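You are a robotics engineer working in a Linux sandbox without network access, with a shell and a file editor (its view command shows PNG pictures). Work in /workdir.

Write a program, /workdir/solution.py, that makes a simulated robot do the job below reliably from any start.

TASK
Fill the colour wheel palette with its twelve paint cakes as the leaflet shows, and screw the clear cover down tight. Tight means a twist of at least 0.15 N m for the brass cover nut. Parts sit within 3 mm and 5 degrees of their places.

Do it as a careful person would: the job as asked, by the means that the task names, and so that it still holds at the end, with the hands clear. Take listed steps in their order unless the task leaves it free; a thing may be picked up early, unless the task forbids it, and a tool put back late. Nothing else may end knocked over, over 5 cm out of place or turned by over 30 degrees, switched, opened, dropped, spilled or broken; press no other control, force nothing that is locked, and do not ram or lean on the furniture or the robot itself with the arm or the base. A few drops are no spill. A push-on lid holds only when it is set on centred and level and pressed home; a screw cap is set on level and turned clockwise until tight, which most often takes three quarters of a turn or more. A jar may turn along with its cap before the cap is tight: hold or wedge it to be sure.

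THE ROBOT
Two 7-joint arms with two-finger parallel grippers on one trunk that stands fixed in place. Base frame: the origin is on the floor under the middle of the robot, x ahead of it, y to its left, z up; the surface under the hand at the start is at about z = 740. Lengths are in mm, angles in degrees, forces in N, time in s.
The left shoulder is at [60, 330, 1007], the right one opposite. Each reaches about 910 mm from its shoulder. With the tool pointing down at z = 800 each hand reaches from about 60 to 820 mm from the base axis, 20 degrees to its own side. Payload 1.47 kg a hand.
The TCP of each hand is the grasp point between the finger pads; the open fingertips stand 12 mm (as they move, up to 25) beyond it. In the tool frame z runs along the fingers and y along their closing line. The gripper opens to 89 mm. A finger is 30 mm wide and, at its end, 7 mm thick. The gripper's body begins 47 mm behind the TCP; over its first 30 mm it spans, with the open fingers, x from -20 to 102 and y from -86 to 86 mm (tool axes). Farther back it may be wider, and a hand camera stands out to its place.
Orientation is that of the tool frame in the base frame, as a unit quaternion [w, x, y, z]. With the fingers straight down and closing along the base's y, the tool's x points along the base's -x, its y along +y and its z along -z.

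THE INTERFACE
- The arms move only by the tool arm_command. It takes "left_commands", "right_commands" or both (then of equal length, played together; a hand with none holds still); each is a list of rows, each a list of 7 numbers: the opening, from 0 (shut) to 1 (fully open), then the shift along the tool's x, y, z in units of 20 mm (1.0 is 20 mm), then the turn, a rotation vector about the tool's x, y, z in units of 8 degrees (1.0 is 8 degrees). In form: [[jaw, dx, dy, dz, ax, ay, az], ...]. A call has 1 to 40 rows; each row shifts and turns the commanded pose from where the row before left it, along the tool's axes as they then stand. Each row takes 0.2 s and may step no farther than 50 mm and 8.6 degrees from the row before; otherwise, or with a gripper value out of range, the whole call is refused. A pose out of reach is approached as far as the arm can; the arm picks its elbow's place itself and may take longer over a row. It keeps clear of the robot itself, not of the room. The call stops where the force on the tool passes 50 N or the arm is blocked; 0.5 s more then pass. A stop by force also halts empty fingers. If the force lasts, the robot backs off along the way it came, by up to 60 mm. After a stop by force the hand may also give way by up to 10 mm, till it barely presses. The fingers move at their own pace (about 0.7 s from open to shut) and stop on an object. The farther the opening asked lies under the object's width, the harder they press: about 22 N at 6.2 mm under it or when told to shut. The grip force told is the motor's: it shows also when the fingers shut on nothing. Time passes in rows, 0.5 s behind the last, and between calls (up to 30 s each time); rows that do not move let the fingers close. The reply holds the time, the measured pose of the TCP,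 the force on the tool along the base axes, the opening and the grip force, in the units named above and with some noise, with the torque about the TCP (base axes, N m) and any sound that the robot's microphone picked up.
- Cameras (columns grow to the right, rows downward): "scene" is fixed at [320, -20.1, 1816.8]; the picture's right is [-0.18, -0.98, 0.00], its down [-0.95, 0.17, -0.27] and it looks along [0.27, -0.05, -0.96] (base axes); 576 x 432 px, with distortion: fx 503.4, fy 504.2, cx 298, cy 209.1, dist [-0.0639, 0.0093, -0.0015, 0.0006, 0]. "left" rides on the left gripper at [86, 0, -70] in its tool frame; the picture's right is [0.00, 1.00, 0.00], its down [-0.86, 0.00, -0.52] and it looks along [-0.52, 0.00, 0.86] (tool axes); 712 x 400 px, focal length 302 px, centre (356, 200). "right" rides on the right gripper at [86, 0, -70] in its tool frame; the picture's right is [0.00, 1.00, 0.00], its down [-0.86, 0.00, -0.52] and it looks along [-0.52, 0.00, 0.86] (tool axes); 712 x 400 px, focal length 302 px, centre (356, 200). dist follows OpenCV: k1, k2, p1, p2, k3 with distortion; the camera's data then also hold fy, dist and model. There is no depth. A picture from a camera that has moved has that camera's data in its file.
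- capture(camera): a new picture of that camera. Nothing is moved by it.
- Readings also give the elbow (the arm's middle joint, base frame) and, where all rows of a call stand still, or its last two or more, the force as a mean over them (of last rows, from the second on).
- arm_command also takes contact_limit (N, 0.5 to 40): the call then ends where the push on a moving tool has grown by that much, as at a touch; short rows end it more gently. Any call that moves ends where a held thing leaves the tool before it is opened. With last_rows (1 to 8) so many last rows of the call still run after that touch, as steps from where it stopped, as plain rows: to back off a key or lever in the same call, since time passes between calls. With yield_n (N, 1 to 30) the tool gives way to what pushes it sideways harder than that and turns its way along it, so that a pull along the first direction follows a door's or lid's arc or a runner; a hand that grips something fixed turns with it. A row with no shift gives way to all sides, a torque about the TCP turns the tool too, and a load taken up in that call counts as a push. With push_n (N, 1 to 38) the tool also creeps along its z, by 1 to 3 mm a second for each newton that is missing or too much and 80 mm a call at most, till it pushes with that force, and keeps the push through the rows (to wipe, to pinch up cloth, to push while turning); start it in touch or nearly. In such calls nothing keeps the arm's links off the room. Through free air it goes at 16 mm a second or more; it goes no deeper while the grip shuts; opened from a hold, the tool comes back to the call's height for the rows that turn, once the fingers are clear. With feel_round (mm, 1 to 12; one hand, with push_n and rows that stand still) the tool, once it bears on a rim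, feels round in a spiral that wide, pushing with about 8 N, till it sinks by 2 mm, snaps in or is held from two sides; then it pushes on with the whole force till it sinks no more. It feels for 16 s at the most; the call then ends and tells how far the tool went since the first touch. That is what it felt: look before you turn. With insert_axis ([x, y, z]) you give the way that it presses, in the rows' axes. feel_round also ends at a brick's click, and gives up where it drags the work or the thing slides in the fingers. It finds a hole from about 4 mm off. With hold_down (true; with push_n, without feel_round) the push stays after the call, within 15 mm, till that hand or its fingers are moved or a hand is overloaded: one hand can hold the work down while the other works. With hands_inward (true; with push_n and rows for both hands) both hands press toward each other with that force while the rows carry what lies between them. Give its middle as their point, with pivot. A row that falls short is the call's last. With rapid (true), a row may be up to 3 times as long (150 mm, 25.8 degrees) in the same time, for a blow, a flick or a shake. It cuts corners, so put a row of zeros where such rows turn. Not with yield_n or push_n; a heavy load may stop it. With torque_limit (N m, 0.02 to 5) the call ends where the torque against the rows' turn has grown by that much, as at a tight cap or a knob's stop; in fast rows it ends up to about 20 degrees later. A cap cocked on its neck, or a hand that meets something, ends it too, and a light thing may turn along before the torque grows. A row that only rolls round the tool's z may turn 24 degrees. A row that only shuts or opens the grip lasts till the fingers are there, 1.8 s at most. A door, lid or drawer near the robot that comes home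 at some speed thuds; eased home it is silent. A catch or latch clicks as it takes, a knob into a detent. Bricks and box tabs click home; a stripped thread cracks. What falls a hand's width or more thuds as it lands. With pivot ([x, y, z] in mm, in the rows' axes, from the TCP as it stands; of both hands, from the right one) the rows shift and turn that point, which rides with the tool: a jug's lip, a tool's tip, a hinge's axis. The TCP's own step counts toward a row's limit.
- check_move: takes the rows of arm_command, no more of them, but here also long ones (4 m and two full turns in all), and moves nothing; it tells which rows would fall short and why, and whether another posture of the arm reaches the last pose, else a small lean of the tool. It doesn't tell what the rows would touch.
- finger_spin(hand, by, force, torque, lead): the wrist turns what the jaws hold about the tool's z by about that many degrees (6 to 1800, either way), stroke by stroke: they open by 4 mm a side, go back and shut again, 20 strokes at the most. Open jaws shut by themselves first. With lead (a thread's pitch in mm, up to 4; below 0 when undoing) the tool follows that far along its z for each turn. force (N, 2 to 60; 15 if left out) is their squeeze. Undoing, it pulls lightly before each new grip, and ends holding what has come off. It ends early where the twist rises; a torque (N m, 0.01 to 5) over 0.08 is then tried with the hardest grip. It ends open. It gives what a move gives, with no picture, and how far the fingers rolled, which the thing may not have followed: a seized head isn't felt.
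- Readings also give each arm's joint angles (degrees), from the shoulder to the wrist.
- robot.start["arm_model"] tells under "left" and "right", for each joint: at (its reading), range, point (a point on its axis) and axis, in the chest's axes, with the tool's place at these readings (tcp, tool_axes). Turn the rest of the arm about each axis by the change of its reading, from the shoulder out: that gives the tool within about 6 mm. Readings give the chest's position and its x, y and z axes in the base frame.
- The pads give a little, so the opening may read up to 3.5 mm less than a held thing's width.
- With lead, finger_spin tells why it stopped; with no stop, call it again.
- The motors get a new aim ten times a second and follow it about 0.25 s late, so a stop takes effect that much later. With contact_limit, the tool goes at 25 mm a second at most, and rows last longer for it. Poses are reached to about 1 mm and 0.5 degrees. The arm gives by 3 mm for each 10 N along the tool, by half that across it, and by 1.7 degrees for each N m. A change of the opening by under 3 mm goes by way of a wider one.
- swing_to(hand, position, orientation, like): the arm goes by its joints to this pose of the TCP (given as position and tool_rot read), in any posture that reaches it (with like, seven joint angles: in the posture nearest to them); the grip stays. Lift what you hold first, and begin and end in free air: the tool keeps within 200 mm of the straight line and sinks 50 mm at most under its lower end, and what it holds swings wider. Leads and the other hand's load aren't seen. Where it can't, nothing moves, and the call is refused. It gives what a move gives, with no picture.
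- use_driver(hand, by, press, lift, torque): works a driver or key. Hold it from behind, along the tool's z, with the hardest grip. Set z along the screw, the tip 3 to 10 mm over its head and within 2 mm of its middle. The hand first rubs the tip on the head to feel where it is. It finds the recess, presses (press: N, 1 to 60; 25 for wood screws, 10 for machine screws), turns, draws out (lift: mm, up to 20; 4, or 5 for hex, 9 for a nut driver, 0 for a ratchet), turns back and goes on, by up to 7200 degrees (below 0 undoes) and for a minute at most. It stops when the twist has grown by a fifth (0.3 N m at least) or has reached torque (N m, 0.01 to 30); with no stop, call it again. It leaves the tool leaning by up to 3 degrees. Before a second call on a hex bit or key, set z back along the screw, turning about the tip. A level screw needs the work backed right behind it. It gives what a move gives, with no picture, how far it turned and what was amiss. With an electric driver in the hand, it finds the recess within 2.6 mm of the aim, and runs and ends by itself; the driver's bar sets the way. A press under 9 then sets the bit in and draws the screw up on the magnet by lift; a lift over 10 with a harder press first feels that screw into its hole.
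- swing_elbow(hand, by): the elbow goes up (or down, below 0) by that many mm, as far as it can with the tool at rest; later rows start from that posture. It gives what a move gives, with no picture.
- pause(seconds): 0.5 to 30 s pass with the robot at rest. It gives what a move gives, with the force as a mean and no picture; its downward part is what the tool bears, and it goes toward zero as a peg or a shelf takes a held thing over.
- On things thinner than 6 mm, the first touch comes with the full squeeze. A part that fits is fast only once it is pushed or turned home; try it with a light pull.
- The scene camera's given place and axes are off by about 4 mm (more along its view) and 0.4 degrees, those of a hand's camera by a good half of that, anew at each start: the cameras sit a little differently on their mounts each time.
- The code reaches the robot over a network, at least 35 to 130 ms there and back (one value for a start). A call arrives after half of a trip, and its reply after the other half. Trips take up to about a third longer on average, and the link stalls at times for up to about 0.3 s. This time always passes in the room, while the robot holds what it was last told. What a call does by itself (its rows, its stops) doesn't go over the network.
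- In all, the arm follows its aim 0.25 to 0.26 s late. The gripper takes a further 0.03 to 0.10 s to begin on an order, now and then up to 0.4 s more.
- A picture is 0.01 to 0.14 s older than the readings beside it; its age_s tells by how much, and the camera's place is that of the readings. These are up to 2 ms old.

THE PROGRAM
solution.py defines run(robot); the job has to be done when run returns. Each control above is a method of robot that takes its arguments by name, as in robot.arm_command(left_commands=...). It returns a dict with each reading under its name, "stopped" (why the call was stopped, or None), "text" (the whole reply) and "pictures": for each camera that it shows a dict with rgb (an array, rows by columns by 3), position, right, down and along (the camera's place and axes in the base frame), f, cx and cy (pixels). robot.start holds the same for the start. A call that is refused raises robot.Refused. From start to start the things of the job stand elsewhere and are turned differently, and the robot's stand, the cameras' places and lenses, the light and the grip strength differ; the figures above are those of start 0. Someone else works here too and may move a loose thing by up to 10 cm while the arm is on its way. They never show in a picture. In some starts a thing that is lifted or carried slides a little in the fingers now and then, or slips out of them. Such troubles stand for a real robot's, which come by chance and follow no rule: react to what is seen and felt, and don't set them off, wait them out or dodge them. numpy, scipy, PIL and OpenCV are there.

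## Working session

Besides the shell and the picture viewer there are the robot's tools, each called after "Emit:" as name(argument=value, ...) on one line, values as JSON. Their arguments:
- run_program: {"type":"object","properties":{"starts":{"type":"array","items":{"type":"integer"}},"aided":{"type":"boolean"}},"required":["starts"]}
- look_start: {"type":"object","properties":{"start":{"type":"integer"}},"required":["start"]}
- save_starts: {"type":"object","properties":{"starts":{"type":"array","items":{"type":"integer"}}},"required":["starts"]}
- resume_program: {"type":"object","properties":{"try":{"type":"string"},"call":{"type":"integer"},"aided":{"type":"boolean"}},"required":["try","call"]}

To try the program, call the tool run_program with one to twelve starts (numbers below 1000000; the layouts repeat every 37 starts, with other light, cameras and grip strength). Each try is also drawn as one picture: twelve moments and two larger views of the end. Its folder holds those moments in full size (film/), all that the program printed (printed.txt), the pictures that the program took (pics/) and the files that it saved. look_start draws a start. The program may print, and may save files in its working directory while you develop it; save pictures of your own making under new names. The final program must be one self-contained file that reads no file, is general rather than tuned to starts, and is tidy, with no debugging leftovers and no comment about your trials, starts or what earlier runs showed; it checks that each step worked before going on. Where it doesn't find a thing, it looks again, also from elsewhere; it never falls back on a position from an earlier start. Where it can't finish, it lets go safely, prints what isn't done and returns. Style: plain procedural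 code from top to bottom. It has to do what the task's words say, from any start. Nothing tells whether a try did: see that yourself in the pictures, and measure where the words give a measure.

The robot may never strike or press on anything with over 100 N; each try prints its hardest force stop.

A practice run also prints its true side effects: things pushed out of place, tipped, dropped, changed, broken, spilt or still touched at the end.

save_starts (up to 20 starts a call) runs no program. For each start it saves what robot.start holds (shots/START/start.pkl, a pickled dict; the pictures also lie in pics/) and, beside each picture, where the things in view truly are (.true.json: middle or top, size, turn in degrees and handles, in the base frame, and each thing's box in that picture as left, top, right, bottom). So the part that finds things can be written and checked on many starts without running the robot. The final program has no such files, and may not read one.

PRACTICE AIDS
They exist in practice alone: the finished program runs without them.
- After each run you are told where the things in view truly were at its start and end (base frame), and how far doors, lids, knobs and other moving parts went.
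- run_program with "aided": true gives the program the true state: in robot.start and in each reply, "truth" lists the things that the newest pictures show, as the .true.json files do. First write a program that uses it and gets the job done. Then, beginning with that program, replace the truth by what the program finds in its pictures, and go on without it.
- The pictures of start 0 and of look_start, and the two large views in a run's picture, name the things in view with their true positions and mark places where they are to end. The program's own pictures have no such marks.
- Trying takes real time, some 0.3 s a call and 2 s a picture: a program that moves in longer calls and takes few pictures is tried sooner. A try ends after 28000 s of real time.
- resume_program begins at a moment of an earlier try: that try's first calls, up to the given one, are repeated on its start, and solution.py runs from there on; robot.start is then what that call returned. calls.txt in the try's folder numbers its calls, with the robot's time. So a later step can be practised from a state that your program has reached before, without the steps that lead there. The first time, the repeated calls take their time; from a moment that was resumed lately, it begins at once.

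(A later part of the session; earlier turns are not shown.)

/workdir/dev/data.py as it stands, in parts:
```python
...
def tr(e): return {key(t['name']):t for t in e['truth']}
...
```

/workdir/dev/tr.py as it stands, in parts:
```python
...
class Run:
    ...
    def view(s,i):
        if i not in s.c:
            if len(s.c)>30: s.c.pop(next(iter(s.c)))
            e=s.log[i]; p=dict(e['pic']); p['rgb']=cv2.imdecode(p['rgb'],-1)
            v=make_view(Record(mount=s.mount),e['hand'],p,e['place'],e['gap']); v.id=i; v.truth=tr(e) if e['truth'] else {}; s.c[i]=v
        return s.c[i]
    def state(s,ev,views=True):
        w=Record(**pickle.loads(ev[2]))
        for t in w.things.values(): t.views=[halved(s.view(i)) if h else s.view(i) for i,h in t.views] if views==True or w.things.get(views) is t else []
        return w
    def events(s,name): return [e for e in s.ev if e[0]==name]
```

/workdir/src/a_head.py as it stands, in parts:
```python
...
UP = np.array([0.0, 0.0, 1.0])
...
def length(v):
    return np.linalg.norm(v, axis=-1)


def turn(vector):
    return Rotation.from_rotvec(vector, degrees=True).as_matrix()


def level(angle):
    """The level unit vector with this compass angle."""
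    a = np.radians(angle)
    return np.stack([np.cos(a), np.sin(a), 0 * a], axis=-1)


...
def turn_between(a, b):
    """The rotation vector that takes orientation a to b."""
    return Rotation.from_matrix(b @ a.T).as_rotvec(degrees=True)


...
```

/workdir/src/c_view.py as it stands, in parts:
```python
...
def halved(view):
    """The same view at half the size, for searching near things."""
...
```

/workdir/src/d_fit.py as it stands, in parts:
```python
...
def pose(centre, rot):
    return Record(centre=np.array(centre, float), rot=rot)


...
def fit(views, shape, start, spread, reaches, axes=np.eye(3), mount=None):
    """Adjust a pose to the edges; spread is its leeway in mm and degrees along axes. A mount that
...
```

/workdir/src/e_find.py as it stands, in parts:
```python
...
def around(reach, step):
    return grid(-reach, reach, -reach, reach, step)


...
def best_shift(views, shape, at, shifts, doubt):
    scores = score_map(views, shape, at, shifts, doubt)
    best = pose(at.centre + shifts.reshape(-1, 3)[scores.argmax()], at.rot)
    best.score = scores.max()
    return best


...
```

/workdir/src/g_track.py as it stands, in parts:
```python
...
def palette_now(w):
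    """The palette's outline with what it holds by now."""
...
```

Emit:
run_program(starts=[21,22,23,24,26,27], aided=true)

```text
start 21: the program ran to its end; ended at 1079 s after 620 calls; force stops 0; side effects: none; picture: runs/019_start21/film.png
truly, at the start (base frame, mm): colour wheel palette middle [570.0, -115.0, 780.0], turned -90.0 degrees; yellow paint cake middle [669.0, 170.0, 759.0], turned 51.0 degrees; orange paint cake middle [496.0, 311.0, 750.0], turned 27.0 degrees; red paint cake middle [747.0, 218.0, 759.0], turned -34.0 degrees; pink paint cake middle [283.0, 135.0, 750.0], turned 125.0 degrees; purple paint cake middle [740.0, -9.0, 759.0], turned -103.0 degrees; blue paint cake middle [482.0, 208.0, 759.0], turned -105.0 degrees; teal paint cake middle [711.0, -137.0, 759.0], turned -71.0 degrees; green paint cake middle [824.0, 195.0, 750.0], turned 134.0 degrees; brown paint cake middle [661.0, 284.0, 750.0], turned -145.0 degrees; black paint cake middle [745.0, -83.0, 759.0], turned 109.0 degrees; grey paint cake middle [564.0, 15.0, 759.0], turned 31.0 degrees; white paint cake middle [725.0, 54.0, 759.0], turned -7.0 degrees; clear palette cover middle [647.0, -371.0, 758.0], turned 103.0 degrees; brass cover nut middle [411.0, -185.0, 747.0], turned 9.0 degrees; paint project board middle [610.0, -115.0, 744.0], turned -90.0 degrees
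truly, at the end (base frame, mm): colour wheel palette middle [563.0, -119.0, 780.0], turned -92.0 degrees; yellow paint cake middle [638.0, -121.0, 768.0], turned 16.0 degrees; orange paint cake middle [627.0, -158.0, 768.0], turned 58.0 degrees; red paint cake middle [598.0, -185.0, 768.0], turned -40.0 degrees; pink paint cake middle [560.0, -194.0, 768.0], turned 90.0 degrees; purple paint cake middle [523.0, -183.0, 768.0], turned -157.0 degrees; blue paint cake middle [496.0, -155.0, 768.0], turned -179.0 degrees; teal paint cake middle [488.0, -117.0, 768.0], turned 9.0 degrees; green paint cake middle [499.0, -80.0, 768.0], turned -153.0 degrees; brown paint cake middle [527.0, -54.0, 768.0], turned -147.0 degrees; black paint cake middle [566.0, -44.0, 768.0], turned 80.0 degrees; grey paint cake middle [602.0, -55.0, 768.0], turned -29.0 degrees; white paint cake middle [629.0, -84.0, 768.0], turned -103.0 degrees; clear palette cover middle [563.0, -119.0, 789.0], turned 133.0 degrees; brass cover nut middle [563.0, -119.0, 806.0], turned -17.0 degrees
Done.
calls 620 pics 93 cpu 78 elbow (363.8, 1) wall 542

start 22: the program ran to its end; ended at 947 s after 553 calls; force stops 0; side effects: none; picture: runs/019_start22/film.png
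truly, at the start (base frame, mm): colour wheel palette middle [570.0, -65.0, 780.0], turned -90.0 degrees; yellow paint cake middle [580.0, 90.0, 759.0], turned 126.0 degrees; orange paint cake middle [465.0, 274.0, 759.0], turned -33.0 degrees; red paint cake middle [717.0, 52.0, 759.0], turned -117.0 degrees; pink paint cake middle [597.0, 192.0, 759.0], turned -19.0 degrees; purple paint cake middle [740.0, 242.0, 759.0], turned 69.0 degrees; blue paint cake middle [312.0, 98.0, 750.0], turned -172.0 degrees; teal paint cake middle [605.0, 266.0, 759.0], turned 171.0 degrees; green paint cake middle [734.0, -90.0, 759.0], turned -21.0 degrees; brown paint cake middle [712.0, 0.0, 759.0], turned 104.0 degrees; black paint cake middle [751.0, 302.0, 750.0], turned 145.0 degrees; grey paint cake middle [404.0, -159.0, 750.0], turned 160.0 degrees; white paint cake middle [412.0, -95.0, 750.0], turned 36.0 degrees; clear palette cover middle [562.0, -365.0, 758.0], turned 119.0 degrees; brass cover nut middle [398.0, 23.0, 747.0], turned 66.0 degrees; paint project board middle [610.0, -65.0, 744.0], turned -90.0 degrees
truly, at the end (base frame, mm): colour wheel palette middle [570.0, -65.0, 780.0], turned -90.0 degrees; yellow paint cake middle [646.0, -64.0, 768.0], turned 105.0 degrees; orange paint cake middle [635.0, -102.0, 768.0], turned -9.0 degrees; red paint cake middle [608.0, -130.0, 768.0], turned -126.0 degrees; pink paint cake middle [570.0, -140.0, 768.0], turned -70.0 degrees; purple paint cake middle [533.0, -129.0, 768.0], turned 14.0 degrees; blue paint cake middle [505.0, -102.0, 768.0], turned 103.0 degrees; teal paint cake middle [495.0, -64.0, 768.0], turned -133.0 degrees; green paint cake middle [506.0, -27.0, 768.0], turned 12.0 degrees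; brown paint cake middle [533.0, 1.0, 768.0], turned 120.0 degrees; black paint cake middle [571.0, 11.0, 768.0], turned 130.0 degrees; grey paint cake middle [608.0, 0.0, 768.0], turned 120.0 degrees; white paint cake middle [635.0, -28.0, 768.0], turned 126.0 degrees; clear palette cover middle [570.0, -64.0, 789.0], turned 148.0 degrees; brass cover nut middle [570.0, -65.0, 806.0], turned 20.0 degrees
Done.
calls 553 pics 81 cpu 67 elbow (362.2, 5) wall 594

start 23: the program ran to its end; ended at 871 s after 512 calls; force stops 0; side effects: none; picture: runs/019_start23/film.png
truly, at the start (base frame, mm): colour wheel palette middle [620.0, -115.0, 780.0], turned -90.0 degrees; yellow paint cake middle [529.0, 173.0, 759.0], turned -150.0 degrees; orange paint cake middle [696.0, 235.0, 754.0], turned 60.0 degrees; red paint cake middle [594.0, 102.0, 759.0], turned 82.0 degrees; pink paint cake middle [390.0, 119.0, 750.0], turned -90.0 degrees; purple paint cake middle [338.0, -15.0, 750.0], turned -117.0 degrees; blue paint cake middle [773.0, 107.0, 759.0], turned 27.0 degrees; teal paint cake middle [765.0, -56.0, 759.0], turned 122.0 degrees; green paint cake middle [670.0, 103.0, 759.0], turned -5.0 degrees; brown paint cake middle [726.0, 171.0, 759.0], turned 117.0 degrees; black paint cake middle [420.0, -132.0, 750.0], turned -71.0 degrees; grey paint cake middle [425.0, 68.0, 750.0], turned -51.0 degrees; white paint cake middle [473.0, -136.0, 750.0], turned -37.0 degrees; clear palette cover middle [706.0, -405.0, 758.0], turned -10.0 degrees; brass cover nut middle [527.0, -353.0, 756.0], turned -39.0 degrees
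truly, at the end (base frame, mm): colour wheel palette middle [621.0, -116.0, 780.0], turned -90.0 degrees; yellow paint cake middle [695.0, -116.0, 768.0], turned -176.0 degrees; orange paint cake middle [685.0, -153.0, 768.0], turned 50.0 degrees; red paint cake middle [658.0, -180.0, 768.0], turned 83.0 degrees; pink paint cake middle [620.0, -190.0, 768.0], turned -120.0 degrees; purple paint cake middle [583.0, -180.0, 768.0], turned -176.0 degrees; blue paint cake middle [555.0, -153.0, 768.0], turned -92.0 degrees; teal paint cake middle [546.0, -116.0, 768.0], turned -162.0 degrees; green paint cake middle [556.0, -78.0, 768.0], turned 38.0 degrees; brown paint cake middle [583.0, -51.0, 768.0], turned 113.0 degrees; black paint cake middle [621.0, -41.0, 768.0], turned -81.0 degrees; grey paint cake middle [658.0, -51.0, 768.0], turned -145.0 degrees; white paint cake middle [686.0, -78.0, 768.0], turned -117.0 degrees; clear palette cover middle [620.0, -115.0, 789.0], turned 20.0 degrees; brass cover nut middle [621.0, -116.0, 806.0], turned -44.0 degrees
Done.
calls 512 pics 79 cpu 65 elbow (371.4, 1) wall 541

start 24: the program ran to its end; ended at 1022 s after 569 calls; force stops 0; side effects: none; picture: runs/019_start24/film.png
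truly, at the start (base frame, mm): colour wheel palette middle [570.0, -165.0, 780.0], turned -90.0 degrees; yellow paint cake middle [819.0, 153.0, 750.0], turned -2.0 degrees; orange paint cake middle [372.0, -159.0, 750.0], turned 24.0 degrees; red paint cake middle [583.0, 253.0, 750.0], turned 143.0 degrees; pink paint cake middle [376.0, -30.0, 750.0], turned -18.0 degrees; purple paint cake middle [373.0, -100.0, 750.0], turned 57.0 degrees; blue paint cake middle [423.0, -38.0, 753.0], turned -91.0 degrees; teal paint cake middle [437.0, -259.0, 754.0], turned -77.0 degrees; green paint cake middle [306.0, 78.0, 750.0], turned -99.0 degrees; brown paint cake middle [471.0, 132.0, 759.0], turned -130.0 degrees; black paint cake middle [706.0, -188.0, 759.0], turned -25.0 degrees; grey paint cake middle [728.0, -55.0, 759.0], turned 23.0 degrees; white paint cake middle [674.0, 84.0, 759.0], turned -76.0 degrees; clear palette cover middle [506.0, -447.0, 758.0], turned 86.0 degrees; brass cover nut middle [736.0, -241.0, 756.0], turned -16.0 degrees; paint project board middle [610.0, -165.0, 744.0], turned -90.0 degrees
truly, at the end (base frame, mm): colour wheel palette middle [570.0, -165.0, 780.0], turned -90.0 degrees; yellow paint cake middle [645.0, -165.0, 768.0], turned 5.0 degrees; orange paint cake middle [635.0, -202.0, 768.0], turned 54.0 degrees; red paint cake middle [607.0, -230.0, 768.0], turned 148.0 degrees; pink paint cake middle [570.0, -240.0, 768.0], turned -17.0 degrees; purple paint cake middle [533.0, -231.0, 768.0], turned 7.0 degrees; blue paint cake middle [506.0, -203.0, 768.0], turned 154.0 degrees; teal paint cake middle [495.0, -165.0, 768.0], turned 175.0 degrees; green paint cake middle [505.0, -128.0, 768.0], turned -64.0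 degrees; brown paint cake middle [532.0, -100.0, 768.0], turned -120.0 degrees; black paint cake middle [570.0, -90.0, 768.0], turned -15.0 degrees; grey paint cake middle [607.0, -100.0, 768.0], turned -11.0 degrees; white paint cake middle [635.0, -128.0, 768.0], turned -173.0 degrees; clear palette cover middle [570.0, -165.0, 789.0], turned 117.0 degrees; brass cover nut middle [570.0, -165.0, 806.0], turned -88.0 degrees; paint project board middle [610.0, -165.0, 744.0], turned -90.0 degrees
Done.
calls 569 pics 94 cpu 130 elbow (362.3, 4) wall 493

start 26: the program ran to its end; ended at 942 s after 530 calls; force stops 0; side effects: none; picture: runs/019_start26/film.png
truly, at the start (base frame, mm): colour wheel palette middle [620.0, -165.0, 780.0], turned -90.0 degrees; yellow paint cake middle [674.0, 37.0, 759.0], turned -4.0 degrees; orange paint cake middle [785.0, 172.0, 759.0], turned -167.0 degrees; red paint cake middle [378.0, 109.0, 750.0], turned -143.0 degrees; pink paint cake middle [754.0, -80.0, 759.0], turned 46.0 degrees; purple paint cake middle [661.0, 100.0, 759.0], turned 29.0 degrees; blue paint cake middle [771.0, -8.0, 759.0], turned 111.0 degrees; teal paint cake middle [712.0, 124.0, 759.0], turned 136.0 degrees; green paint cake middle [313.0, 64.0, 750.0], turned 149.0 degrees; brown paint cake middle [536.0, 99.0, 759.0], turned 54.0 degrees; black paint cake middle [451.0, -93.0, 750.0], turned 113.0 degrees; grey paint cake middle [529.0, 156.0, 759.0], turned -57.0 degrees; white paint cake middle [656.0, -16.0, 759.0], turned 111.0 degrees; clear palette cover middle [649.0, -422.0, 758.0], turned 93.0 degrees; brass cover nut middle [454.0, -158.0, 747.0], turned -150.0 degrees; paint project board middle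 [660.0, -165.0, 744.0], turned -90.0 degrees
truly, at the end (base frame, mm): colour wheel palette middle [618.0, -168.0, 780.0], turned -89.0 degrees; yellow paint cake middle [693.0, -167.0, 768.0], turned -30.0 degrees; orange paint cake middle [683.0, -205.0, 768.0], turned -130.0 degrees; red paint cake middle [656.0, -232.0, 768.0], turned -132.0 degrees; pink paint cake middle [619.0, -243.0, 768.0], turned 32.0 degrees; purple paint cake middle [581.0, -234.0, 768.0], turned -17.0 degrees; blue paint cake middle [553.0, -206.0, 768.0], turned 3.0 degrees; teal paint cake middle [543.0, -169.0, 768.0], turned 41.0 degrees; green paint cake middle [553.0, -131.0, 768.0], turned 159.0 degrees; brown paint cake middle [580.0, -104.0, 768.0], turned 53.0 degrees; black paint cake middle [617.0, -93.0, 768.0], turned 103.0 degrees; grey paint cake middle [655.0, -103.0, 768.0], turned -102.0 degrees; white paint cake middle [683.0, -130.0, 768.0], turned 21.0 degrees; clear palette cover middle [619.0, -168.0, 789.0], turned 123.0 degrees; brass cover nut middle [618.0, -168.0, 806.0], turned 175.0 degrees
Done.
calls 530 pics 79 cpu 75 elbow (358.3, 1) wall 492

start 27: the program ran to its end; ended at 832 s after 445 calls; force stops 0; side effects: none; picture: runs/019_start27/film.png
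truly, at the start (base frame, mm): colour wheel palette middle [570.0, -165.0, 780.0], turned -90.0 degrees; yellow paint cake middle [422.0, 38.0, 753.0], turned -89.0 degrees; orange paint cake middle [456.0, -31.0, 759.0], turned 48.0 degrees; red paint cake middle [705.0, -238.0, 759.0], turned 123.0 degrees; pink paint cake middle [608.0, -4.0, 759.0], turned -179.0 degrees; purple paint cake middle [587.0, 111.0, 759.0], turned -177.0 degrees; blue paint cake middle [746.0, -179.0, 759.0], turned 34.0 degrees; teal paint cake middle [737.0, 145.0, 759.0], turned 155.0 degrees; green paint cake middle [657.0, 124.0, 759.0], turned 65.0 degrees; brown paint cake middle [505.0, -35.0, 759.0], turned -158.0 degrees; black paint cake middle [367.0, -134.0, 750.0], turned -91.0 degrees; grey paint cake middle [554.0, 228.0, 750.0], turned -160.0 degrees; white paint cake middle [707.0, -315.0, 759.0], turned 12.0 degrees; clear palette cover middle [608.0, -464.0, 758.0], turned -4.0 degrees; brass cover nut middle [465.0, -412.0, 756.0], turned 81.0 degrees; paint project board middle [610.0, -165.0, 744.0], turned -90.0 degrees
truly, at the end (base frame, mm): colour wheel palette middle [568.0, -168.0, 780.0], turned -89.0 degrees; yellow paint cake middle [643.0, -166.0, 768.0], turned 108.0 degrees; orange paint cake middle [634.0, -203.0, 768.0], turned 90.0 degrees; red paint cake middle [607.0, -231.0, 768.0], turned 155.0 degrees; pink paint cake middle [570.0, -242.0, 768.0], turned 163.0 degrees; purple paint cake middle [532.0, -233.0, 768.0], turned 135.0 degrees; blue paint cake middle [505.0, -206.0, 768.0], turned 105.0 degrees; teal paint cake middle [493.0, -170.0, 768.0], turned 61.0 degrees; green paint cake middle [503.0, -132.0, 768.0], turned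 108.0 degrees; brown paint cake middle [530.0, -104.0, 768.0], turned -147.0 degrees; black paint cake middle [567.0, -93.0, 768.0], turned -101.0 degrees; grey paint cake middle [604.0, -102.0, 768.0], turned 156.0 degrees; white paint cake middle [633.0, -128.0, 768.0], turned -48.0 degrees; clear palette cover middle [568.0, -167.0, 789.0], turned 26.0 degrees; brass cover nut middle [568.0, -168.0, 806.0], turned 88.0 degrees; paint project board middle [610.0, -165.0, 744.0], turned -90.0 degrees
Done.
calls 445 pics 69 cpu 72 elbow (361.1, 5) wall 492
```

```bash
cd /workdir; python dev/sum.py '019_*'; cat dev/flip.py dev/tb.py dev/tr.py
```

```text
## 019_start21 Done. | calls 620 pics 93 cpu 78 elbow (363.8, 1) wall 542 |  feel 6 setdown 8
  red c172 inspect #28 False [540.1 88.3 759. ] t0>122 s0.10 true [490. 164. 759.] t0
  red c172 search red (array([540.5, 85.8, 759. ]),) from #29
  red c180 search -> [488.9 164.3 759. ] t0>0 s0.72 true [490. 164. 759.] t0 [7s]
  red c180 take None [7s]
  nut c597 sits nut n2 0.40 off [-0.9 -0.8 4.8] tilt 3.6 sup 0.40 true [ 563. -119. 806.] t0
  nut c597 check_seat False
## 019_start22 Done. | calls 553 pics 81 cpu 67 elbow (362.2, 5) wall 594 |  feel 4 setdown 5
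  teal c318 sits teal n1 0.45 off [ 0.2 0. -0.1] tilt 0.3 sup 0.63 true [495. -64. 768.] t0
## 019_start23 Done. | calls 512 pics 79 cpu 65 elbow (371.4, 1) wall 541 |  feel 1 setdown 5
  orange c106 inspect #20 True [695.7 234.5 755.6] t45>89 s0.69 true [696. 235. 754.] t32
  orange c112 in_hand #21 -> [ 2.1 -0. 21.9] lean 32.8 sup 0.28 true [ 2. 0. 21.1] t32 was [0.6, 0.0, 20.5, 45.0]
  teal c289 sits teal n1 0.44 off [ 0.2 -0.2 0.5] tilt 1.8 sup 0.62 true [ 545. -115. 768.] t0
## 019_start24 Done. | calls 569 pics 94 cpu 130 elbow (362.3, 4) wall 493 |  feel 4 setdown 7
  green c277 search green (None, True) from #45
  green c307 search -> [304. 77.8 750. ] t0>0 s0.75 true [306. 78. 750.] t0 [23s]
  nut c500 ! arm_command {} [ 614.3 -183.1 863.5] 0.0 row 10 (right hand): the held thing left the tool; the commanded pose is now the measured one
  nut c500 travel FAILED right [ 570. -164. 865.] at [ 614. -183. 864.] J[ 11. 26. 5. 100. -3. 54. -51.]
  nut c500 search nut (array([ 614.3, -183.1, 863.5]), True) from #83
  nut c508 search -> [ 707.9 -245.9 756. ] t180>-0 s0.72 true [ 706. -246. 756.] t180 [11s]
  nut c508 plan_grasp right [ 711. -254. 779.] h-72 t16 cost101 False
  nut c517 plan_set_down right [ 675. -330. 778.] h-90 t62 cost75 [6s]
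## 019_start26 Done. | calls 530 pics 79 cpu 75 elbow (358.3, 1) wall 492 |  feel 1 setdown 5
  grey c398 inspect #59 False [584. -18.1 759. ] t0>-32 s0.16 true [562. 40. 759.] t0
  grey c398 search grey (array([584.5, -20. , 759. ]),) from #60
  grey c406 search -> [562.6 40.2 759. ] t0>0 s0.71 true [562. 40. 759.] t0 [11s]
  grey c406 take None [11s]
## 019_start27 Done. | calls 445 pics 69 cpu 72 elbow (361.1, 5) wall 492 |  feel 2 setdown 3

def lay(w,name):
    for _ in range(5):
        if name not in w.things: search(w,name)
        hand=take(w,name)
        if hand is None: continue
        if hand=='right' and abs(lean_of(w.held.rot[:,2]))<2: break
        set_down(w,hand,name)
    plan=plan_set_down(w,hand,name,[])
    h=min(range(0,360,15),key=lambda h:hand_cost(w,'right',plan.spot+18*UP-tool(h,62)@w.held.centre,tool(h,62),44,name))
    rot=tool(h,62); place=plan.spot+19*UP-rot@w.held.centre
    travel(w,hand,place+30*UP,rot); shift(w,hand,-30*UP,5.0,contact_limit=4); let_go(w,hand,44)
    search(w,name,plan.spot)
    t=w.things[name]
    if t.rot[2,2]<.2 and t.rot[:,2]@level(h)<0: t.rot=t.rot@FLIP
def _run(robot):
    w = Record(robot=robot, reply=robot.start, jaw={hand: 1.0 for hand in OTHER},
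               mount={hand: np.zeros(6) for hand in OTHER}, leaflet=np.array([790.0, 0.0, TABLE]),
               things={}, seated=[], failed=[], vacant=[], tight=False)
    w.aim = {hand: measured(w, hand) for hand in OTHER}
    set_up(w)
    for name in CAKES:
        lay(w,name); bring_home(w,name)
exec(open('/workdir/dev/tr.py').read())
D=[]
for d in sorted(glob.glob('/workdir/runs/01[4-7]_*')):
    R=Run(d.split('/')[-1]+'/../'+d.split('/')[-1])
    for ev in R.events('inspect'):
        name=ev[1][0]
        if name not in CAKES: continue
        e=R.log[ev[1][1]]; t=tr(e).get(name)
        if t is None or 5<t['tilt']<175: continue
        w=R.state(ev,False); v=R.view(ev[1][1])
        if length(w.things[name].centre-t['centre'])>12: continue
        at=refine_drum(w,[v],CAKE,pose(t['centre'],np.eye(3)))
        far=compass(at.centre-v.eye); rs=np.arange(8,15.01,.2)
        P=at.centre+10*UP+level(far+np.arange(0,360,5))[:,None]*rs[:,None]
        px=project(v,P)
        D.append(dict(run=d.split('/')[-1],id=v.id,name=name,down=t['tilt']>90,prof=sample(v.rgb,px,cv2.INTER_CUBIC),seen=in_sight(v,px),elev=angle_between(unit(v.eye-at.centre),UP),dist=length(v.eye-at.centre)))
pickle.dump(D,open('/tmp/tb.pkl','wb')); print(len(D),sum(d['down'] for d in D))
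exec(open('/workdir/dev/data.py').read())
class Run:
    def __init__(s,d):
        s.dir=glob.glob(f'/workdir/runs/{d}*')[0]; D=pickle.load(open(s.dir+'/trace.pkl','rb')); s.log=D['log']; s.ev=D['events']; s.c={}
        s.mount=pickle.loads(s.ev[-1][2])['mount']
    def view(s,i):
        if i not in s.c:
            if len(s.c)>30: s.c.pop(next(iter(s.c)))
            e=s.log[i]; p=dict(e['pic']); p['rgb']=cv2.imdecode(p['rgb'],-1)
            v=make_view(Record(mount=s.mount),e['hand'],p,e['place'],e['gap']); v.id=i; v.truth=tr(e) if e['truth'] else {}; s.c[i]=v
        return s.c[i]
    def state(s,ev,views=True):
        w=Record(**pickle.loads(ev[2]))
        for t in w.things.values(): t.views=[halved(s.view(i)) if h else s.view(i) for i,h in t.views] if views==True or w.things.get(views) is t else []
        return w
    def events(s,name): return [e for e in s.ev if e[0]==name]
```

```bash
cd /workdir; sed -n '/===== nut/,$p' runs/019_start24/trace.txt | cut -c1-210; echo; sed -n '/===== nut/,$p' runs/019_start21/trace.txt | cut -c1-210; grep -h "sits nut" runs/01[4-9]_*/trace.txt | cut -c1-120
```

```text
 713.4 c490 bring_home ===== nut
 713.4 c490   plan_grasp right [ 737. -242.  778.] h60 t0 cost2 True 
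 715.0 c492    swing right [  7.  45.   1.  61.  -0.  74. -52.]
 719.2 c495   inspect #82 True [ 736.  -241.   755.9] t0>-115 s0.76 true [ 736. -241.  756.] t0 
 724.9 c499  take right gap 27.6 held [-0.4 -0.  22.9] lean 0 
 724.9 c500    ! arm_command {} [ 614.3 -183.1  863.5] 0.0  stopped in row 10 (right hand): the held thing left the tool; the commanded pose is now the measured one
 727.7 c500   travel FAILED right [ 570. -164.  865.] at [ 614. -183.  864.] J[ 11.  26.   5. 100.  -3.  54. -51.] 
 727.7 c500  put_in False [ 44.5 -18.9  35. ] 
 727.7 c500  set_down None 
 727.7 c500  search nut (array([ 614.3, -183.1,  863.5]), True) from #83
 728.7 c502    swing right [ 12.   3.  -4. 120.   0.  57.  14.]
 735.7 c508  search -> [ 707.9 -245.9  756. ] t180>-0 s0.72 true [ 706. -246.  756.] t180 [11s]
 735.7 c508   plan_grasp right [ 711. -254.  779.] h-72 t16 cost101 False 
 751.6 c511   inspect #85 True [ 706.7 -246.3  756. ] t180>112 s0.73 true [ 706. -246.  756.] t180 
 757.3 c515  take right gap 27.6 held [-2.  -0.  24.5] lean 164 
 757.3 c515  put_in False [137.  -81.6  -3.1] 
 758.4 c517   in_hand #86 -> [-2.4 -0.  24.3] lean 163.5 sup 0.19 true [-2.3 -0.1 23.9] t180 
 758.4 c517   plan_set_down right [ 675. -330.  778.] h-90 t62 cost75  [6s]
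 778.1 c524   inspect #87 True [ 678.4 -347.8  763. ] t90>-90 s0.70 true [ 678. -348.  763.] t90 
 778.1 c524  set_down None [7s]
 778.1 c524   plan_grasp right [ 679. -354.  781.] h-90 t8 cost33 False 
 781.8 c526    swing right [-3. 32.  0. 82. -0. 66. 80.]
 786.4 c529   inspect #88 True [ 678.6 -347.8  763. ] t90>-90 s0.69 true [ 678. -348.  763.] t90 
 792.8 c533  take right gap 28.1 held [-3.6 -0.  17.9] lean 82 
 792.8 c533  put_in False [ 108.  -183.9    3. ] 
 793.9 c535   in_hand #89 -> [-3.7 -0.  17.8] lean 81.9 sup 0.31 true [-3.1 -0.1 17.4] t90 
 793.9 c535   plan_set_down right [ 690. -337.  770.] h-90 t58 cost30  [14s]
 820.8 c542   inspect #90 True [ 690.3 -343.9  756. ] t0>-88 s0.71 true [ 690. -344.  756.] t0 
 820.8 c542  set_down None [15s]
 820.8 c542   plan_grasp right [ 690. -344.  778.] h0 t0 cost0 True 
 824.5 c544    swing right [-3. 35.  2. 78. -1. 67. -0.]
 830.3 c547   inspect #91 True [ 689.9 -343.8  755.9] t0>-172 s0.71 true [ 690. -344.  756.] t0 
 836.0 c551  take right gap 28.1 held [-0.3 -0.  22.4] lean 0 
 840.8 c554   in_hand #92 -> [-0.5 -0.1 22.3] lean 0.5 sup 0.25 true [ 0.1 -0.1 22.7] t0 
 840.8 c554   palette_stands #92 True [ 569.7 -164.6  757.2] yaw 0.6 sup 0.55 
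 846.3 c558  put_in True [ 0.2 -0.2  6.5] 
 846.3 c559  ! finger_spin {'hand': 'right', 'by': 720, 'torque': 0.07, 'lead': 1.0} [ 570.1 -164.7  832.4] 42.2 720.0 
 886.3 c560  ! finger_spin {'hand': 'right', 'by': 720, 'torque': 0.07, 'lead': 1.0} [ 569.9 -165.1  830.2] 41.9 720.0 
 934.8 c561  ! finger_spin {'hand': 'right', 'by': 720, 'torque': 0.07, 'lead': 1.0} [ 570.1 -165.6  829.3] 41.9 720.0 
 983.5 c562  ! finger_spin {'hand': 'right', 'by': 720, 'torque': 0.07, 'lead': 1.0} [ 570.1 -165.3  829.7] 41.9 2.0 the twist at the wrist rose to the torque asked for
1002.8 c563  ! finger_spin {'hand': 'right', 'by': 30, 'torque': 0.22, 'lead': 1.0} [ 570.2 -165.3  829.7] 41.9 11.0 the twist at the wrist rose to the torque asked for
1019.3 c568   palette_stands #93 True [ 570.2 -165.2  757.2] yaw 0.6 sup 0.61 
1019.3 c568   sits nut n1 0.79 off [ 0.1 -0.   5.4] tilt 1.5 sup 0.25 true [ 570. -165.  806.] t0 
1019.3 c568  check_seat True 

 833.3 c567 bring_home ===== nut
 833.3 c567   plan_grasp right [ 412. -186.  770.] h20 t0 cost2 True 
 836.9 c570   inspect #85 True [ 411. -185.  747.] t0>-157 s0.73 true [ 411. -185.  747.] t0 
 842.9 c574  take right gap 27.4 held [-0.   0.  22.6] lean 0 
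 846.9 c577   in_hand #86 -> [-0.1  0.1 22.6] lean 0.7 sup 0.29 true [ 0.1  0.4 22.8] t1 
 846.9 c577   palette_stands #86 True [ 568.  -117.5  757.2] yaw -1.5 sup 0.56 
 853.7 c584   ! arm_command {'push_n': 5, 'feel_round': 3} [ 562.9 -119.7  834.3] 27.4  stopped in row 3 (right hand): it sank and bears again, or is held from two sides; the commanded pose is now t
 868.6 c584  put_in True [-5.  -2.2  6.1] 
 868.6 c585  ! finger_spin {'hand': 'right', 'by': 720, 'torque': 0.07, 'lead': 1.0} [ 562.3 -119.6  832.8] 41.6 720.0 
 917.0 c586  ! finger_spin {'hand': 'right', 'by': 720, 'torque': 0.07, 'lead': 1.0} [ 562.5 -119.4  830.8] 41.6 720.0 
 958.1 c587  ! finger_spin {'hand': 'right', 'by': 720, 'torque': 0.07, 'lead': 1.0} [ 562.4 -119.6  829.9] 41.6 720.0 
1006.7 c588  ! finger_spin {'hand': 'right', 'by': 720, 'torque': 0.07, 'lead': 1.0} [ 562.9 -119.5  830. ] 41.6 2.0 the twist at the wrist rose to the torque asked for
1026.3 c589  ! finger_spin {'hand': 'right', 'by': 30, 'torque': 0.22, 'lead': 1.0} [ 562.9 -119.5  830. ] 41.6 11.0 the twist at the wrist rose to the torque asked for
1042.7 c594   palette_stands #87 True [ 566.1 -118.3  757.2] yaw -0.9 sup 0.30 
1042.7 c594   sits nut n1 0.57 off [-0.5 -0.7  5.4] tilt 4.1 sup 0.49 true [ 563. -119.  806.] t0 
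1046.2 c597   sits nut n2 0.40 off [-0.9 -0.8  4.8] tilt 3.6 sup 0.40 true [ 563. -119.  806.] t0 
1046.2 c597  check_seat False 
1046.2 c597  set_down None 
1047.8 c599    swing right [ 20.  13.  -1. 110.   0.  57. 127.]
1052.8 c604    swing right [ 24.  15.   1. 108.  -0.  57.  82.]
1059.5 c609    swing right [ 20.  15.   1. 108.  -0.  57. -81.]
1068.5 c614    swing right [  25.   14.    0.  110.   -0.   57. -127.]
1072.2 c617  measure_palette True [ 562.7 -119.3  757.4] t0>81 yaw -1.7 sup 0.60 true [ 563. -119.  780.] t0 
1072.2 c617  sits nut n4 0.70 off [0.2 0.1 6.1] tilt 1.2 sup 0.30 true [ 563. -119.  806.] t0 
1073.6 c619  swing right [-14. -29.  -1. 139.  -0.  70. -14.]
 948.9 c572   sits nut n1 0.74 off [1.2 0.1 4.4] tilt 0.9 sup 0.43 true [ 569. -117.  806.] t0 
 910.3 c521   sits nut n1 0.81 off [1.  0.3 4.9] tilt 2.5 sup 0.48 true [ 619. -146.  806.] t0 
 961.5 c537   sits nut n1 0.76 off [0.2 0.1 6. ] tilt 1.1 sup 0.27 true [ 569. -168.  806.] t0 
 949.1 c559   sits nut n1 0.81 off [-0.7 -0.4  6.2] tilt 1.9 sup 0.30 true [393. -91. 803.] t3 
 917.8 c532   sits nut n1 0.83 off [ 0.9 -0.3  4. ] tilt 2.3 sup 0.46 true [ 571. -166.  806.] t0 
 915.6 c518   sits nut n1 0.81 off [ 0.9 -0.6  3.6] tilt 0.9 sup 0.64 true [ 511. -146.  806.] t0 
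 951.4 c573   sits nut n1 0.80 off [-0.5 -0.1  6.1] tilt 0.7 sup 0.27 true [ 600. -145.  806.] t0 
 907.6 c523   sits nut n1 0.85 off [ 1.  -0.3  3.6] tilt 0.9 sup 0.57 true [ 570. -172.  806.] t0 
 940.4 c525   sits nut n1 0.80 off [ 0.9 -0.4  2.6] tilt 1.2 sup 0.67 true [ 624. -163.  806.] t0 
 815.3 c470   sits nut n1 0.82 off [ 0.6 -0.2  4.8] tilt 3.1 sup 0.41 true [ 610. -149.  806.] t0 
 941.4 c552   sits nut n1 0.82 off [ 1.  -0.6  4.1] tilt 1.6 sup 0.47 true [ 569. -168.  806.] t0 
1046.8 c641   sits nut n1 0.79 off [-0.2 -0.4  2. ] tilt 1.5 sup 0.68 true [603. -45. 806.] t0 
 979.4 c606   sits nut n1 0.78 off [ 0.2 -0.3  5.6] tilt 1.8 sup 0.25 true [ 659. -140.  806.] t0 
 824.9 c490   sits nut n1 0.84 off [ 0.5 -0.3  5.2] tilt 5.3 sup 0.35 true [ 634. -164.  806.] t0 
 831.6 c468   sits nut n1 0.80 off [ 0.9 -0.6  4.5] tilt 2.3 sup 0.47 true [ 668. -190.  806.] t0 
1081.1 c638   sits nut n1 0.72 off [0.6 0.1 5.1] tilt 4.0 sup 0.49 true [567.  29. 806.] t0 
1587.1 c906   sits nut n1 0.72 off [-0.3 -0.1  6. ] tilt 1.6 sup 0.31 true [ 569. -168.  806.] t0 
1382.2 c779   sits nut n1 0.81 off [ 0.9 -0.   5. ] tilt 3.4 sup 0.37 true [ 568. -168.  806.] t0 
1333.8 c742   sits nut n1 0.75 off [0.  0.  6.3] tilt 1.5 sup 0.24 true [ 549. -161.  806.] t0 
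1042.7 c594   sits nut n1 0.57 off [-0.5 -0.7  5.4] tilt 4.1 sup 0.49 true [ 563. -119.  806.] t0 
1046.2 c597   sits nut n2 0.40 off [-0.9 -0.8  4.8] tilt 3.6 sup 0.40 true [ 563. -119.  806.] t0 
1072.2 c617  sits nut n4 0.70 off [0.2 0.1 6.1] tilt 1.2 sup 0.30 true [ 563. -119.  806.] t0 
 944.2 c552   sits nut n1 0.88 off [0.  0.2 6.2] tilt 3.3 sup 0.28 true [570. -65. 806.] t0 
 866.3 c509   sits nut n1 0.77 off [ 0.  -0.1  5.5] tilt 0.9 sup 0.24 true [ 621. -116.  806.] t0 
1019.3 c568   sits nut n1 0.79 off [ 0.1 -0.   5.4] tilt 1.5 sup 0.25 true [ 570. -165.  806.] t0 
 938.2 c527   sits nut n1 0.79 off [ 0.9 -0.2  4.2] tilt 1.1 sup 0.46 true [ 618. -168.  806.] t0 
 826.9 c442   sits nut n1 0.81 off [ 0.9 -0.5  2.8] tilt 0.8 sup 0.62 true [ 568. -168.  806.] t0 
```

```bash
cd /workdir; cat dev/pi.py; grep -h "palette_stands" runs/01[4-9]_*/trace.txt | awk '{print $NF}' | sort -n | awk '{a[NR]=$1} END{print NR; for(i=1;i<=25;i++) printf a[i]" "; print ""; for(p=5;p<100;p+=10) printf a[int(NR*p/100)]" "}'; echo; for d in runs/01[4-9]_*; do grep -H -A1 "feel_round" $d/trace.txt | grep put_in | sed 's/trace.txt-//' | awk '{ $2="";print }' | python -c "
import sys,re
for l in sys.stdin:
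    v=[float(x) for x in re.findall(r'-?\d+\.\d*',l.split('put_in')[1])]
    if len(v)>2 and (v[0]**2+v[1]**2)**.5>2.5: print(l.strip())
"; done; grep -h "plan_slide \[" runs/01[4-9]_*/trace.txt
```

```text
import sys,glob,re,numpy as np
for pat in sys.argv[1:]:
  for d in sorted(glob.glob(f'/workdir/runs/{pat}')):
    o=[];f=0
    for l in open(d+'/trace.txt'):
        if '=====' in l: cur=l.split()[-1];f=0
        if 'feel_round' in l: f+=1
        if 'put_in True' in l:
            v=[float(x) for x in re.findall(r'-?\d+\.?\d*',l.split('True')[1])][:3]
            o.append('%s%s(%.1f %.1f %.1f)'%(cur[:3],'*'*f,*v))
    print(d.split('/')[-1],' '.join(o))
894
0.11 0.11 0.16 0.22 0.23 0.28 0.30 0.30 0.40 0.40 0.45 0.46 0.47 0.47 0.48 0.48 0.48 0.48 0.49 0.49 0.49 0.49 0.50 0.50 0.50 
0.52 0.55 0.57 0.58 0.59 0.60 0.61 0.62 0.64 0.66 
runs/014_start1/  c205 put_in False [-3.2 -1. 14.1]
runs/014_start1/  c304 put_in False [-4.1 -3.6 14.7] [6s]
runs/015_start11/  c182 put_in True [-1.1 -2.3 0.2]
runs/015_start25/  c261 put_in True [-2.1 -5.4 0.9]
runs/015_start8/  c234 put_in True [-2.1 -1.6 0.2]
runs/015_start8/  c437 put_in True [-3.4 -2.9 -0. ]
runs/016_start40/  c301 put_in True [-1.6 -9.8 1.1]
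runs/016_start42/  c95 put_in True [-2.2 -1.3 -0.1]
runs/016_start44/  c298 put_in True [-1.9 -4.7 0.2]
runs/016_start50/  c285 put_in True [-4.8 -1.6 0.4]
runs/016_start70/  c628 put_in True [-2.5 -4.3 5.7]
runs/017_start43/  c260 put_in True [-1. -2.6 0.3]
runs/017_start50/  c588 put_in True [-2. -1.6 0.3]
runs/018_start17/  c331 put_in True [-1.1 -3.9 0.3]
runs/019_start21/  c141 put_in True [-1.4 -2.3 0. ]
runs/019_start21/  c584 put_in True [-5. -2.2 6.1]
runs/019_start26/  c258 put_in True [-2. -2.5 0.1]
runs/019_start27/  c247 put_in True [-1.7 -4.2 0.9]
  77.4 c54 plan_slide [-28. -12.   0.] 
  73.6 c50 plan_slide [36.  0.  0.] 
  77.5 c56 plan_slide [-14.  -2.   0.] 
  80.7 c56 plan_slide [-16.  -2.   0.] 
```

```bash
cd /workdir; ls runs/016_start40; sed -n 295,303p runs/016_start40/calls.txt | cut -c1-300; grep -B4 -A8 "c301 " runs/016_start40/trace.txt | cut -c1-200; python dev/pi.py '019_*'
```

```text
calls.txt
film
film.png
pics
printed.txt
solution.py
trace.pkl
trace.txt
295 431.6 s arm_command
296 432.4 s arm_command
297 433.1 s arm_command
298 433.9 s arm_command
299 434.7 s arm_command
300 436.3 s arm_command
301 450.8 s arm_command
302 452.0 s arm_command
303 453.1 s arm_command
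 417.7 c284   inspect #44 True [558.   62.8 759. ] t0>-162 s0.72 true [558.  63. 759.] t0 
 423.1 c288  take right gap 25.4 held [-0.1 -0.  25. ] lean 0 
 427.4 c291   in_hand #45 -> [-0.3  0.1 24.9] lean -0.4 sup 0.36 true [-0.5  0.  25.4] t0 
 427.4 c291   palette_stands #45 True [ 569.7 -165.8  757.1] yaw -0.6 sup 0.61 
 436.3 c301   ! arm_command {'push_n': 5, 'feel_round': 3} [ 503.4 -136.9  793.7] 25.4  
 450.8 c301  put_in True [-1.6 -9.8  1.1] 
 455.1 c306   palette_stands #46 False [ 570.  -166.4  757.1] yaw -0.7 sup 0.22 
 455.1 c306   search_palette 
 456.5 c308     swing right [ 12.  -4.  -0. 128.  -0.  56.  20.]
 465.5 c316      swing right [ 17.  11.  -2. 113.   1.  56. 127.]
 476.3 c324      swing right [ 14.  12.   1. 111.  -0.  57. -82.]
 487.6 c330    measure_palette True [ 570.1 -171.8  756.9] t0>-124 yaw 1.9 sup 0.70 true [ 570. -172.  780.] t0 
 487.6 c330   sits green n4 0.70 off [-0.  -0.3  0. ] tilt 1.1 sup 0.70 true [ 504. -137.  768.] t0 
 487.6 c330  check_seat True 
019_start21 yel*(-1.0 -1.7 0.2) ora*(-1.4 -2.3 0.0) red*(0.3 -0.3 0.0) pin*(-0.1 -0.2 0.1) pur(-0.3 0.3 0.1) blu(-0.7 0.3 -0.1) tea*(-0.2 -0.6 0.4) gre(0.0 -0.0 0.3) bro(0.0 -0.1 0.4) bla(0.3 0.3 0.2) gre(-0.3 0.7 0.3) whi(0.5 -0.4 0.9) cov(0.6 0.9 1.1) nut*(-5.0 -2.2 6.1)
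019_start22 yel*(-0.1 0.4 0.2) ora(-0.2 0.1 0.1) red(-0.2 -0.4 1.1) pin(-0.6 -0.7 0.7) pur*(-0.3 0.3 0.2) blu*(-0.3 -0.0 -0.4) tea(-0.0 -0.1 0.2) gre(0.7 -0.4 0.3) bro(0.1 0.3 0.6) bla(-0.3 0.3 0.1) gre*(0.0 -0.4 0.0) whi(0.4 -0.4 0.4) cov(-0.2 0.9 1.5) nut(0.2 -0.0 6.7)
019_start23 yel(-0.3 -0.1 0.1) ora(0.1 -0.1 0.2) red(0.4 0.1 -0.3) pin(0.1 -0.2 -0.1) pur(-0.2 0.0 -0.2) blu(-0.1 -0.2 0.5) tea(-0.0 -0.1 1.0) gre(0.0 -0.1 1.9) bro(0.1 0.1 0.6) bla*(0.4 0.2 0.7) gre(0.1 0.1 0.4) whi(0.4 0.3 0.3) cov(-0.7 0.0 1.4) nut(0.4 0.3 6.6)
019_start24 yel*(-0.3 -0.4 0.1) ora(0.1 -0.3 -0.3) red(-0.1 -0.5 -0.1) pin(0.2 0.1 0.2) pur*(-0.2 -0.8 0.2) blu(-0.0 0.3 0.3) tea*(-0.9 -0.3 1.2) gre*(-0.3 -0.5 0.3) bro(-0.3 0.1 0.4) bla(-0.1 0.1 0.3) gre(-0.5 -0.1 0.1) whi(-0.2 0.4 -0.8) cov(0.5 -0.1 1.3) nut(0.2 -0.2 6.5)
019_start26 yel(0.2 0.5 0.6) ora(-0.0 -0.1 0.2) red(0.4 0.7 0.2) pin(-0.3 -0.1 0.4) pur(0.1 -0.2 0.3) blu*(-2.0 -2.5 0.1) tea(-0.4 -0.2 0.5) gre(0.3 0.3 0.3) bro(-0.5 -0.0 0.5) bla(0.0 0.4 0.4) gre(0.4 -0.1 0.4) whi(0.1 0.5 0.3) cov(1.1 0.3 1.2) nut(-0.3 0.3 6.6)
019_start27 yel(0.1 0.1 0.4) ora(0.4 0.2 0.3) red(0.1 0.3 0.3) pin(0.5 -0.0 0.4) pur(0.5 -0.4 0.7) blu(0.1 0.1 0.5) tea*(-1.7 -4.2 0.9) gre(0.2 -0.4 1.4) bro*(-0.4 -1.4 0.6) bla(0.1 -0.5 0.4) gre(0.4 -0.6 0.4) whi(0.8 0.2 0.4) cov(0.1 0.6 1.4) nut(-0.6 -0.1 6.9)
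```

```bash
cd /workdir; sed -n 1,63p dev/data.py | head -30; cat > dev/ps.py <<'E'
exec(open('/workdir/dev/tr.py').read())
rng=np.random.default_rng(0)
def old(w,view): return fit([view], palette_now(w), w.palette, [2, 2, 0.01, 0.01, 0.01, 1.5], (5, 3, 2, 1.5), w.palette.rot)
def new(w,view):
    at=old(w,view)
    if at.support<0.45:
        shape=palette_now(w); small=halved(view)
        g=max((best_shift([small],shape,pose(w.palette.centre,w.palette.rot@turn(a*UP)),around(10,1.0),100) for a in (-4,-2,0,2,4)),key=lambda p:p.score)
        b=fit([view], shape, g, [2, 2, 0.01, 0.01, 0.01, 1.5], (5, 3, 2, 1.5), w.palette.rot)
        at=max(at,b,key=lambda p:p.support)
    return at
res={}
for d in ('019_start21','019_start24','016_start40','015_start29','016_start57'):
    R=Run(d)
    for ev in R.events('palette_stands')[::2]:
        v=R.view(ev[1][0]); w=R.state(ev,False); ref=old(w,v)
        if ref.support<.45: continue
        for mag in (2,4,6,9,20,40,70):
            w.palette=pose(ref.centre+mag*level(rng.uniform(0,360)),ref.rot@turn(rng.normal(0,min(mag,15)*.3)*UP))
            for f in (old,new):
                at=f(w,v); res.setdefault((mag,f.__name__),[]).append((at.support,length(at.centre-ref.centre)+1.3*length(turn_between(at.rot,ref.rot))))
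for k,v in res.items():
    v=np.array(v); ok=v[:,1]<.6; print(k,len(v),'conv',ok.sum(),'bad sup',np.sort(v[~ok,0])[::-1][:8].round(2))
E
time python dev/ps.py
```

```text
import pickle,glob,sys,time,numpy as np,cv2
np.set_printoptions(precision=2,suppress=True,linewidth=170)
for f in sorted(glob.glob('/workdir/src/[a-h]*.py')): exec(compile(open(f).read(),f,'exec'))
RUNS={int(p.split('start')[1].split('/')[0]):p for p in sorted(glob.glob('/workdir/runs/01[013]_start*/log.pkl'))}
def key(n): return n.split()[0] if 'cake' in n else 'nut' if 'nut' in n else 'cover' if 'cover' in n else 'palette' if 'palette' in n else 'board' if 'board' in n else 'leaflet'
def tr(e): return {key(t['name']):t for t in e['truth']}
def load(s):
    d=pickle.load(open(RUNS[s],'rb'))
    w=Record(mount={h:np.zeros(6) for h in OTHER},things={},seated=[],failed=[])
    V=[]
    for e in d['log']:
        v=make_view(w,e['hand'],e['pic'],e['place'],e['gap']); v.tag=e['tag']; v.truth=tr(e); V.append(v)
    T={}
    for v in V[::-1]: T.update(v.truth)
    return w,V,T
def crop(v,p,r=45,z=3,img=None):
    u=project(v,np.array(p,float))
    im=cv2.getRectSubPix((v.rgb if img is None else img).astype(np.uint8),(2*r,2*r),(float(u[0]),float(u[1])))
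    return cv2.resize(im,None,fx=z,fy=z,interpolation=cv2.INTER_CUBIC),u
def sheet(ims,cols,out='/tmp/a.png'):
    h=max(i.shape[0] for i in ims);ww=max(i.shape[1] for i in ims)
    W=np.zeros((h*((len(ims)+cols-1)//cols),ww*cols,3),np.uint8)
    for k,i in enumerate(ims): W[k//cols*h:k//cols*h+i.shape[0],k%cols*ww:k%cols*ww+i.shape[1]]=i
    cv2.imwrite(out,W[...,::-1])
def label(im,t): cv2.putText(im,t,(2,12),0,.42,(255,0,255),1); return im
def ready(s):
    import os
    w,V,T=load(s); f=f'/tmp/ready{s}.pkl'
    if not os.path.exists(f):
        S=V[:8]; find_board(w,S); p=find_palette(w,S,(300,800,-450,200)); w.palette=p
(2, 'old') 71 conv 71 bad sup []
(2, 'new') 71 conv 71 bad sup []
(4, 'old') 71 conv 12 bad sup [0.52 0.51 0.49 0.46 0.42 0.41 0.41 0.4 ]
(4, 'new') 71 conv 67 bad sup [0.52 0.51 0.49 0.46]
(6, 'old') 71 conv 0 bad sup [0.28 0.27 0.27 0.25 0.24 0.24 0.24 0.23]
(6, 'new') 71 conv 71 bad sup []
(9, 'old') 71 conv 0 bad sup [0.24 0.22 0.21 0.2  0.2  0.2  0.2  0.2 ]
(9, 'new') 71 conv 71 bad sup []
(20, 'old') 71 conv 0 bad sup [0.21 0.2  0.2  0.2  0.19 0.19 0.19 0.19]
(20, 'new') 71 conv 0 bad sup [0.26 0.25 0.24 0.23 0.23 0.23 0.23 0.22]
(40, 'old') 71 conv 0 bad sup [0.21 0.2  0.2  0.19 0.19 0.18 0.18 0.17]
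(40, 'new') 71 conv 0 bad sup [0.26 0.24 0.23 0.23 0.23 0.22 0.22 0.22]
(70, 'old') 71 conv 0 bad sup [0.26 0.23 0.19 0.18 0.18 0.18 0.18 0.16]
(70, 'new') 71 conv 0 bad sup [0.27 0.26 0.23 0.23 0.23 0.22 0.22 0.22]
real	2m5.498s
user	1m59.701s
sys	0m1.159s
```

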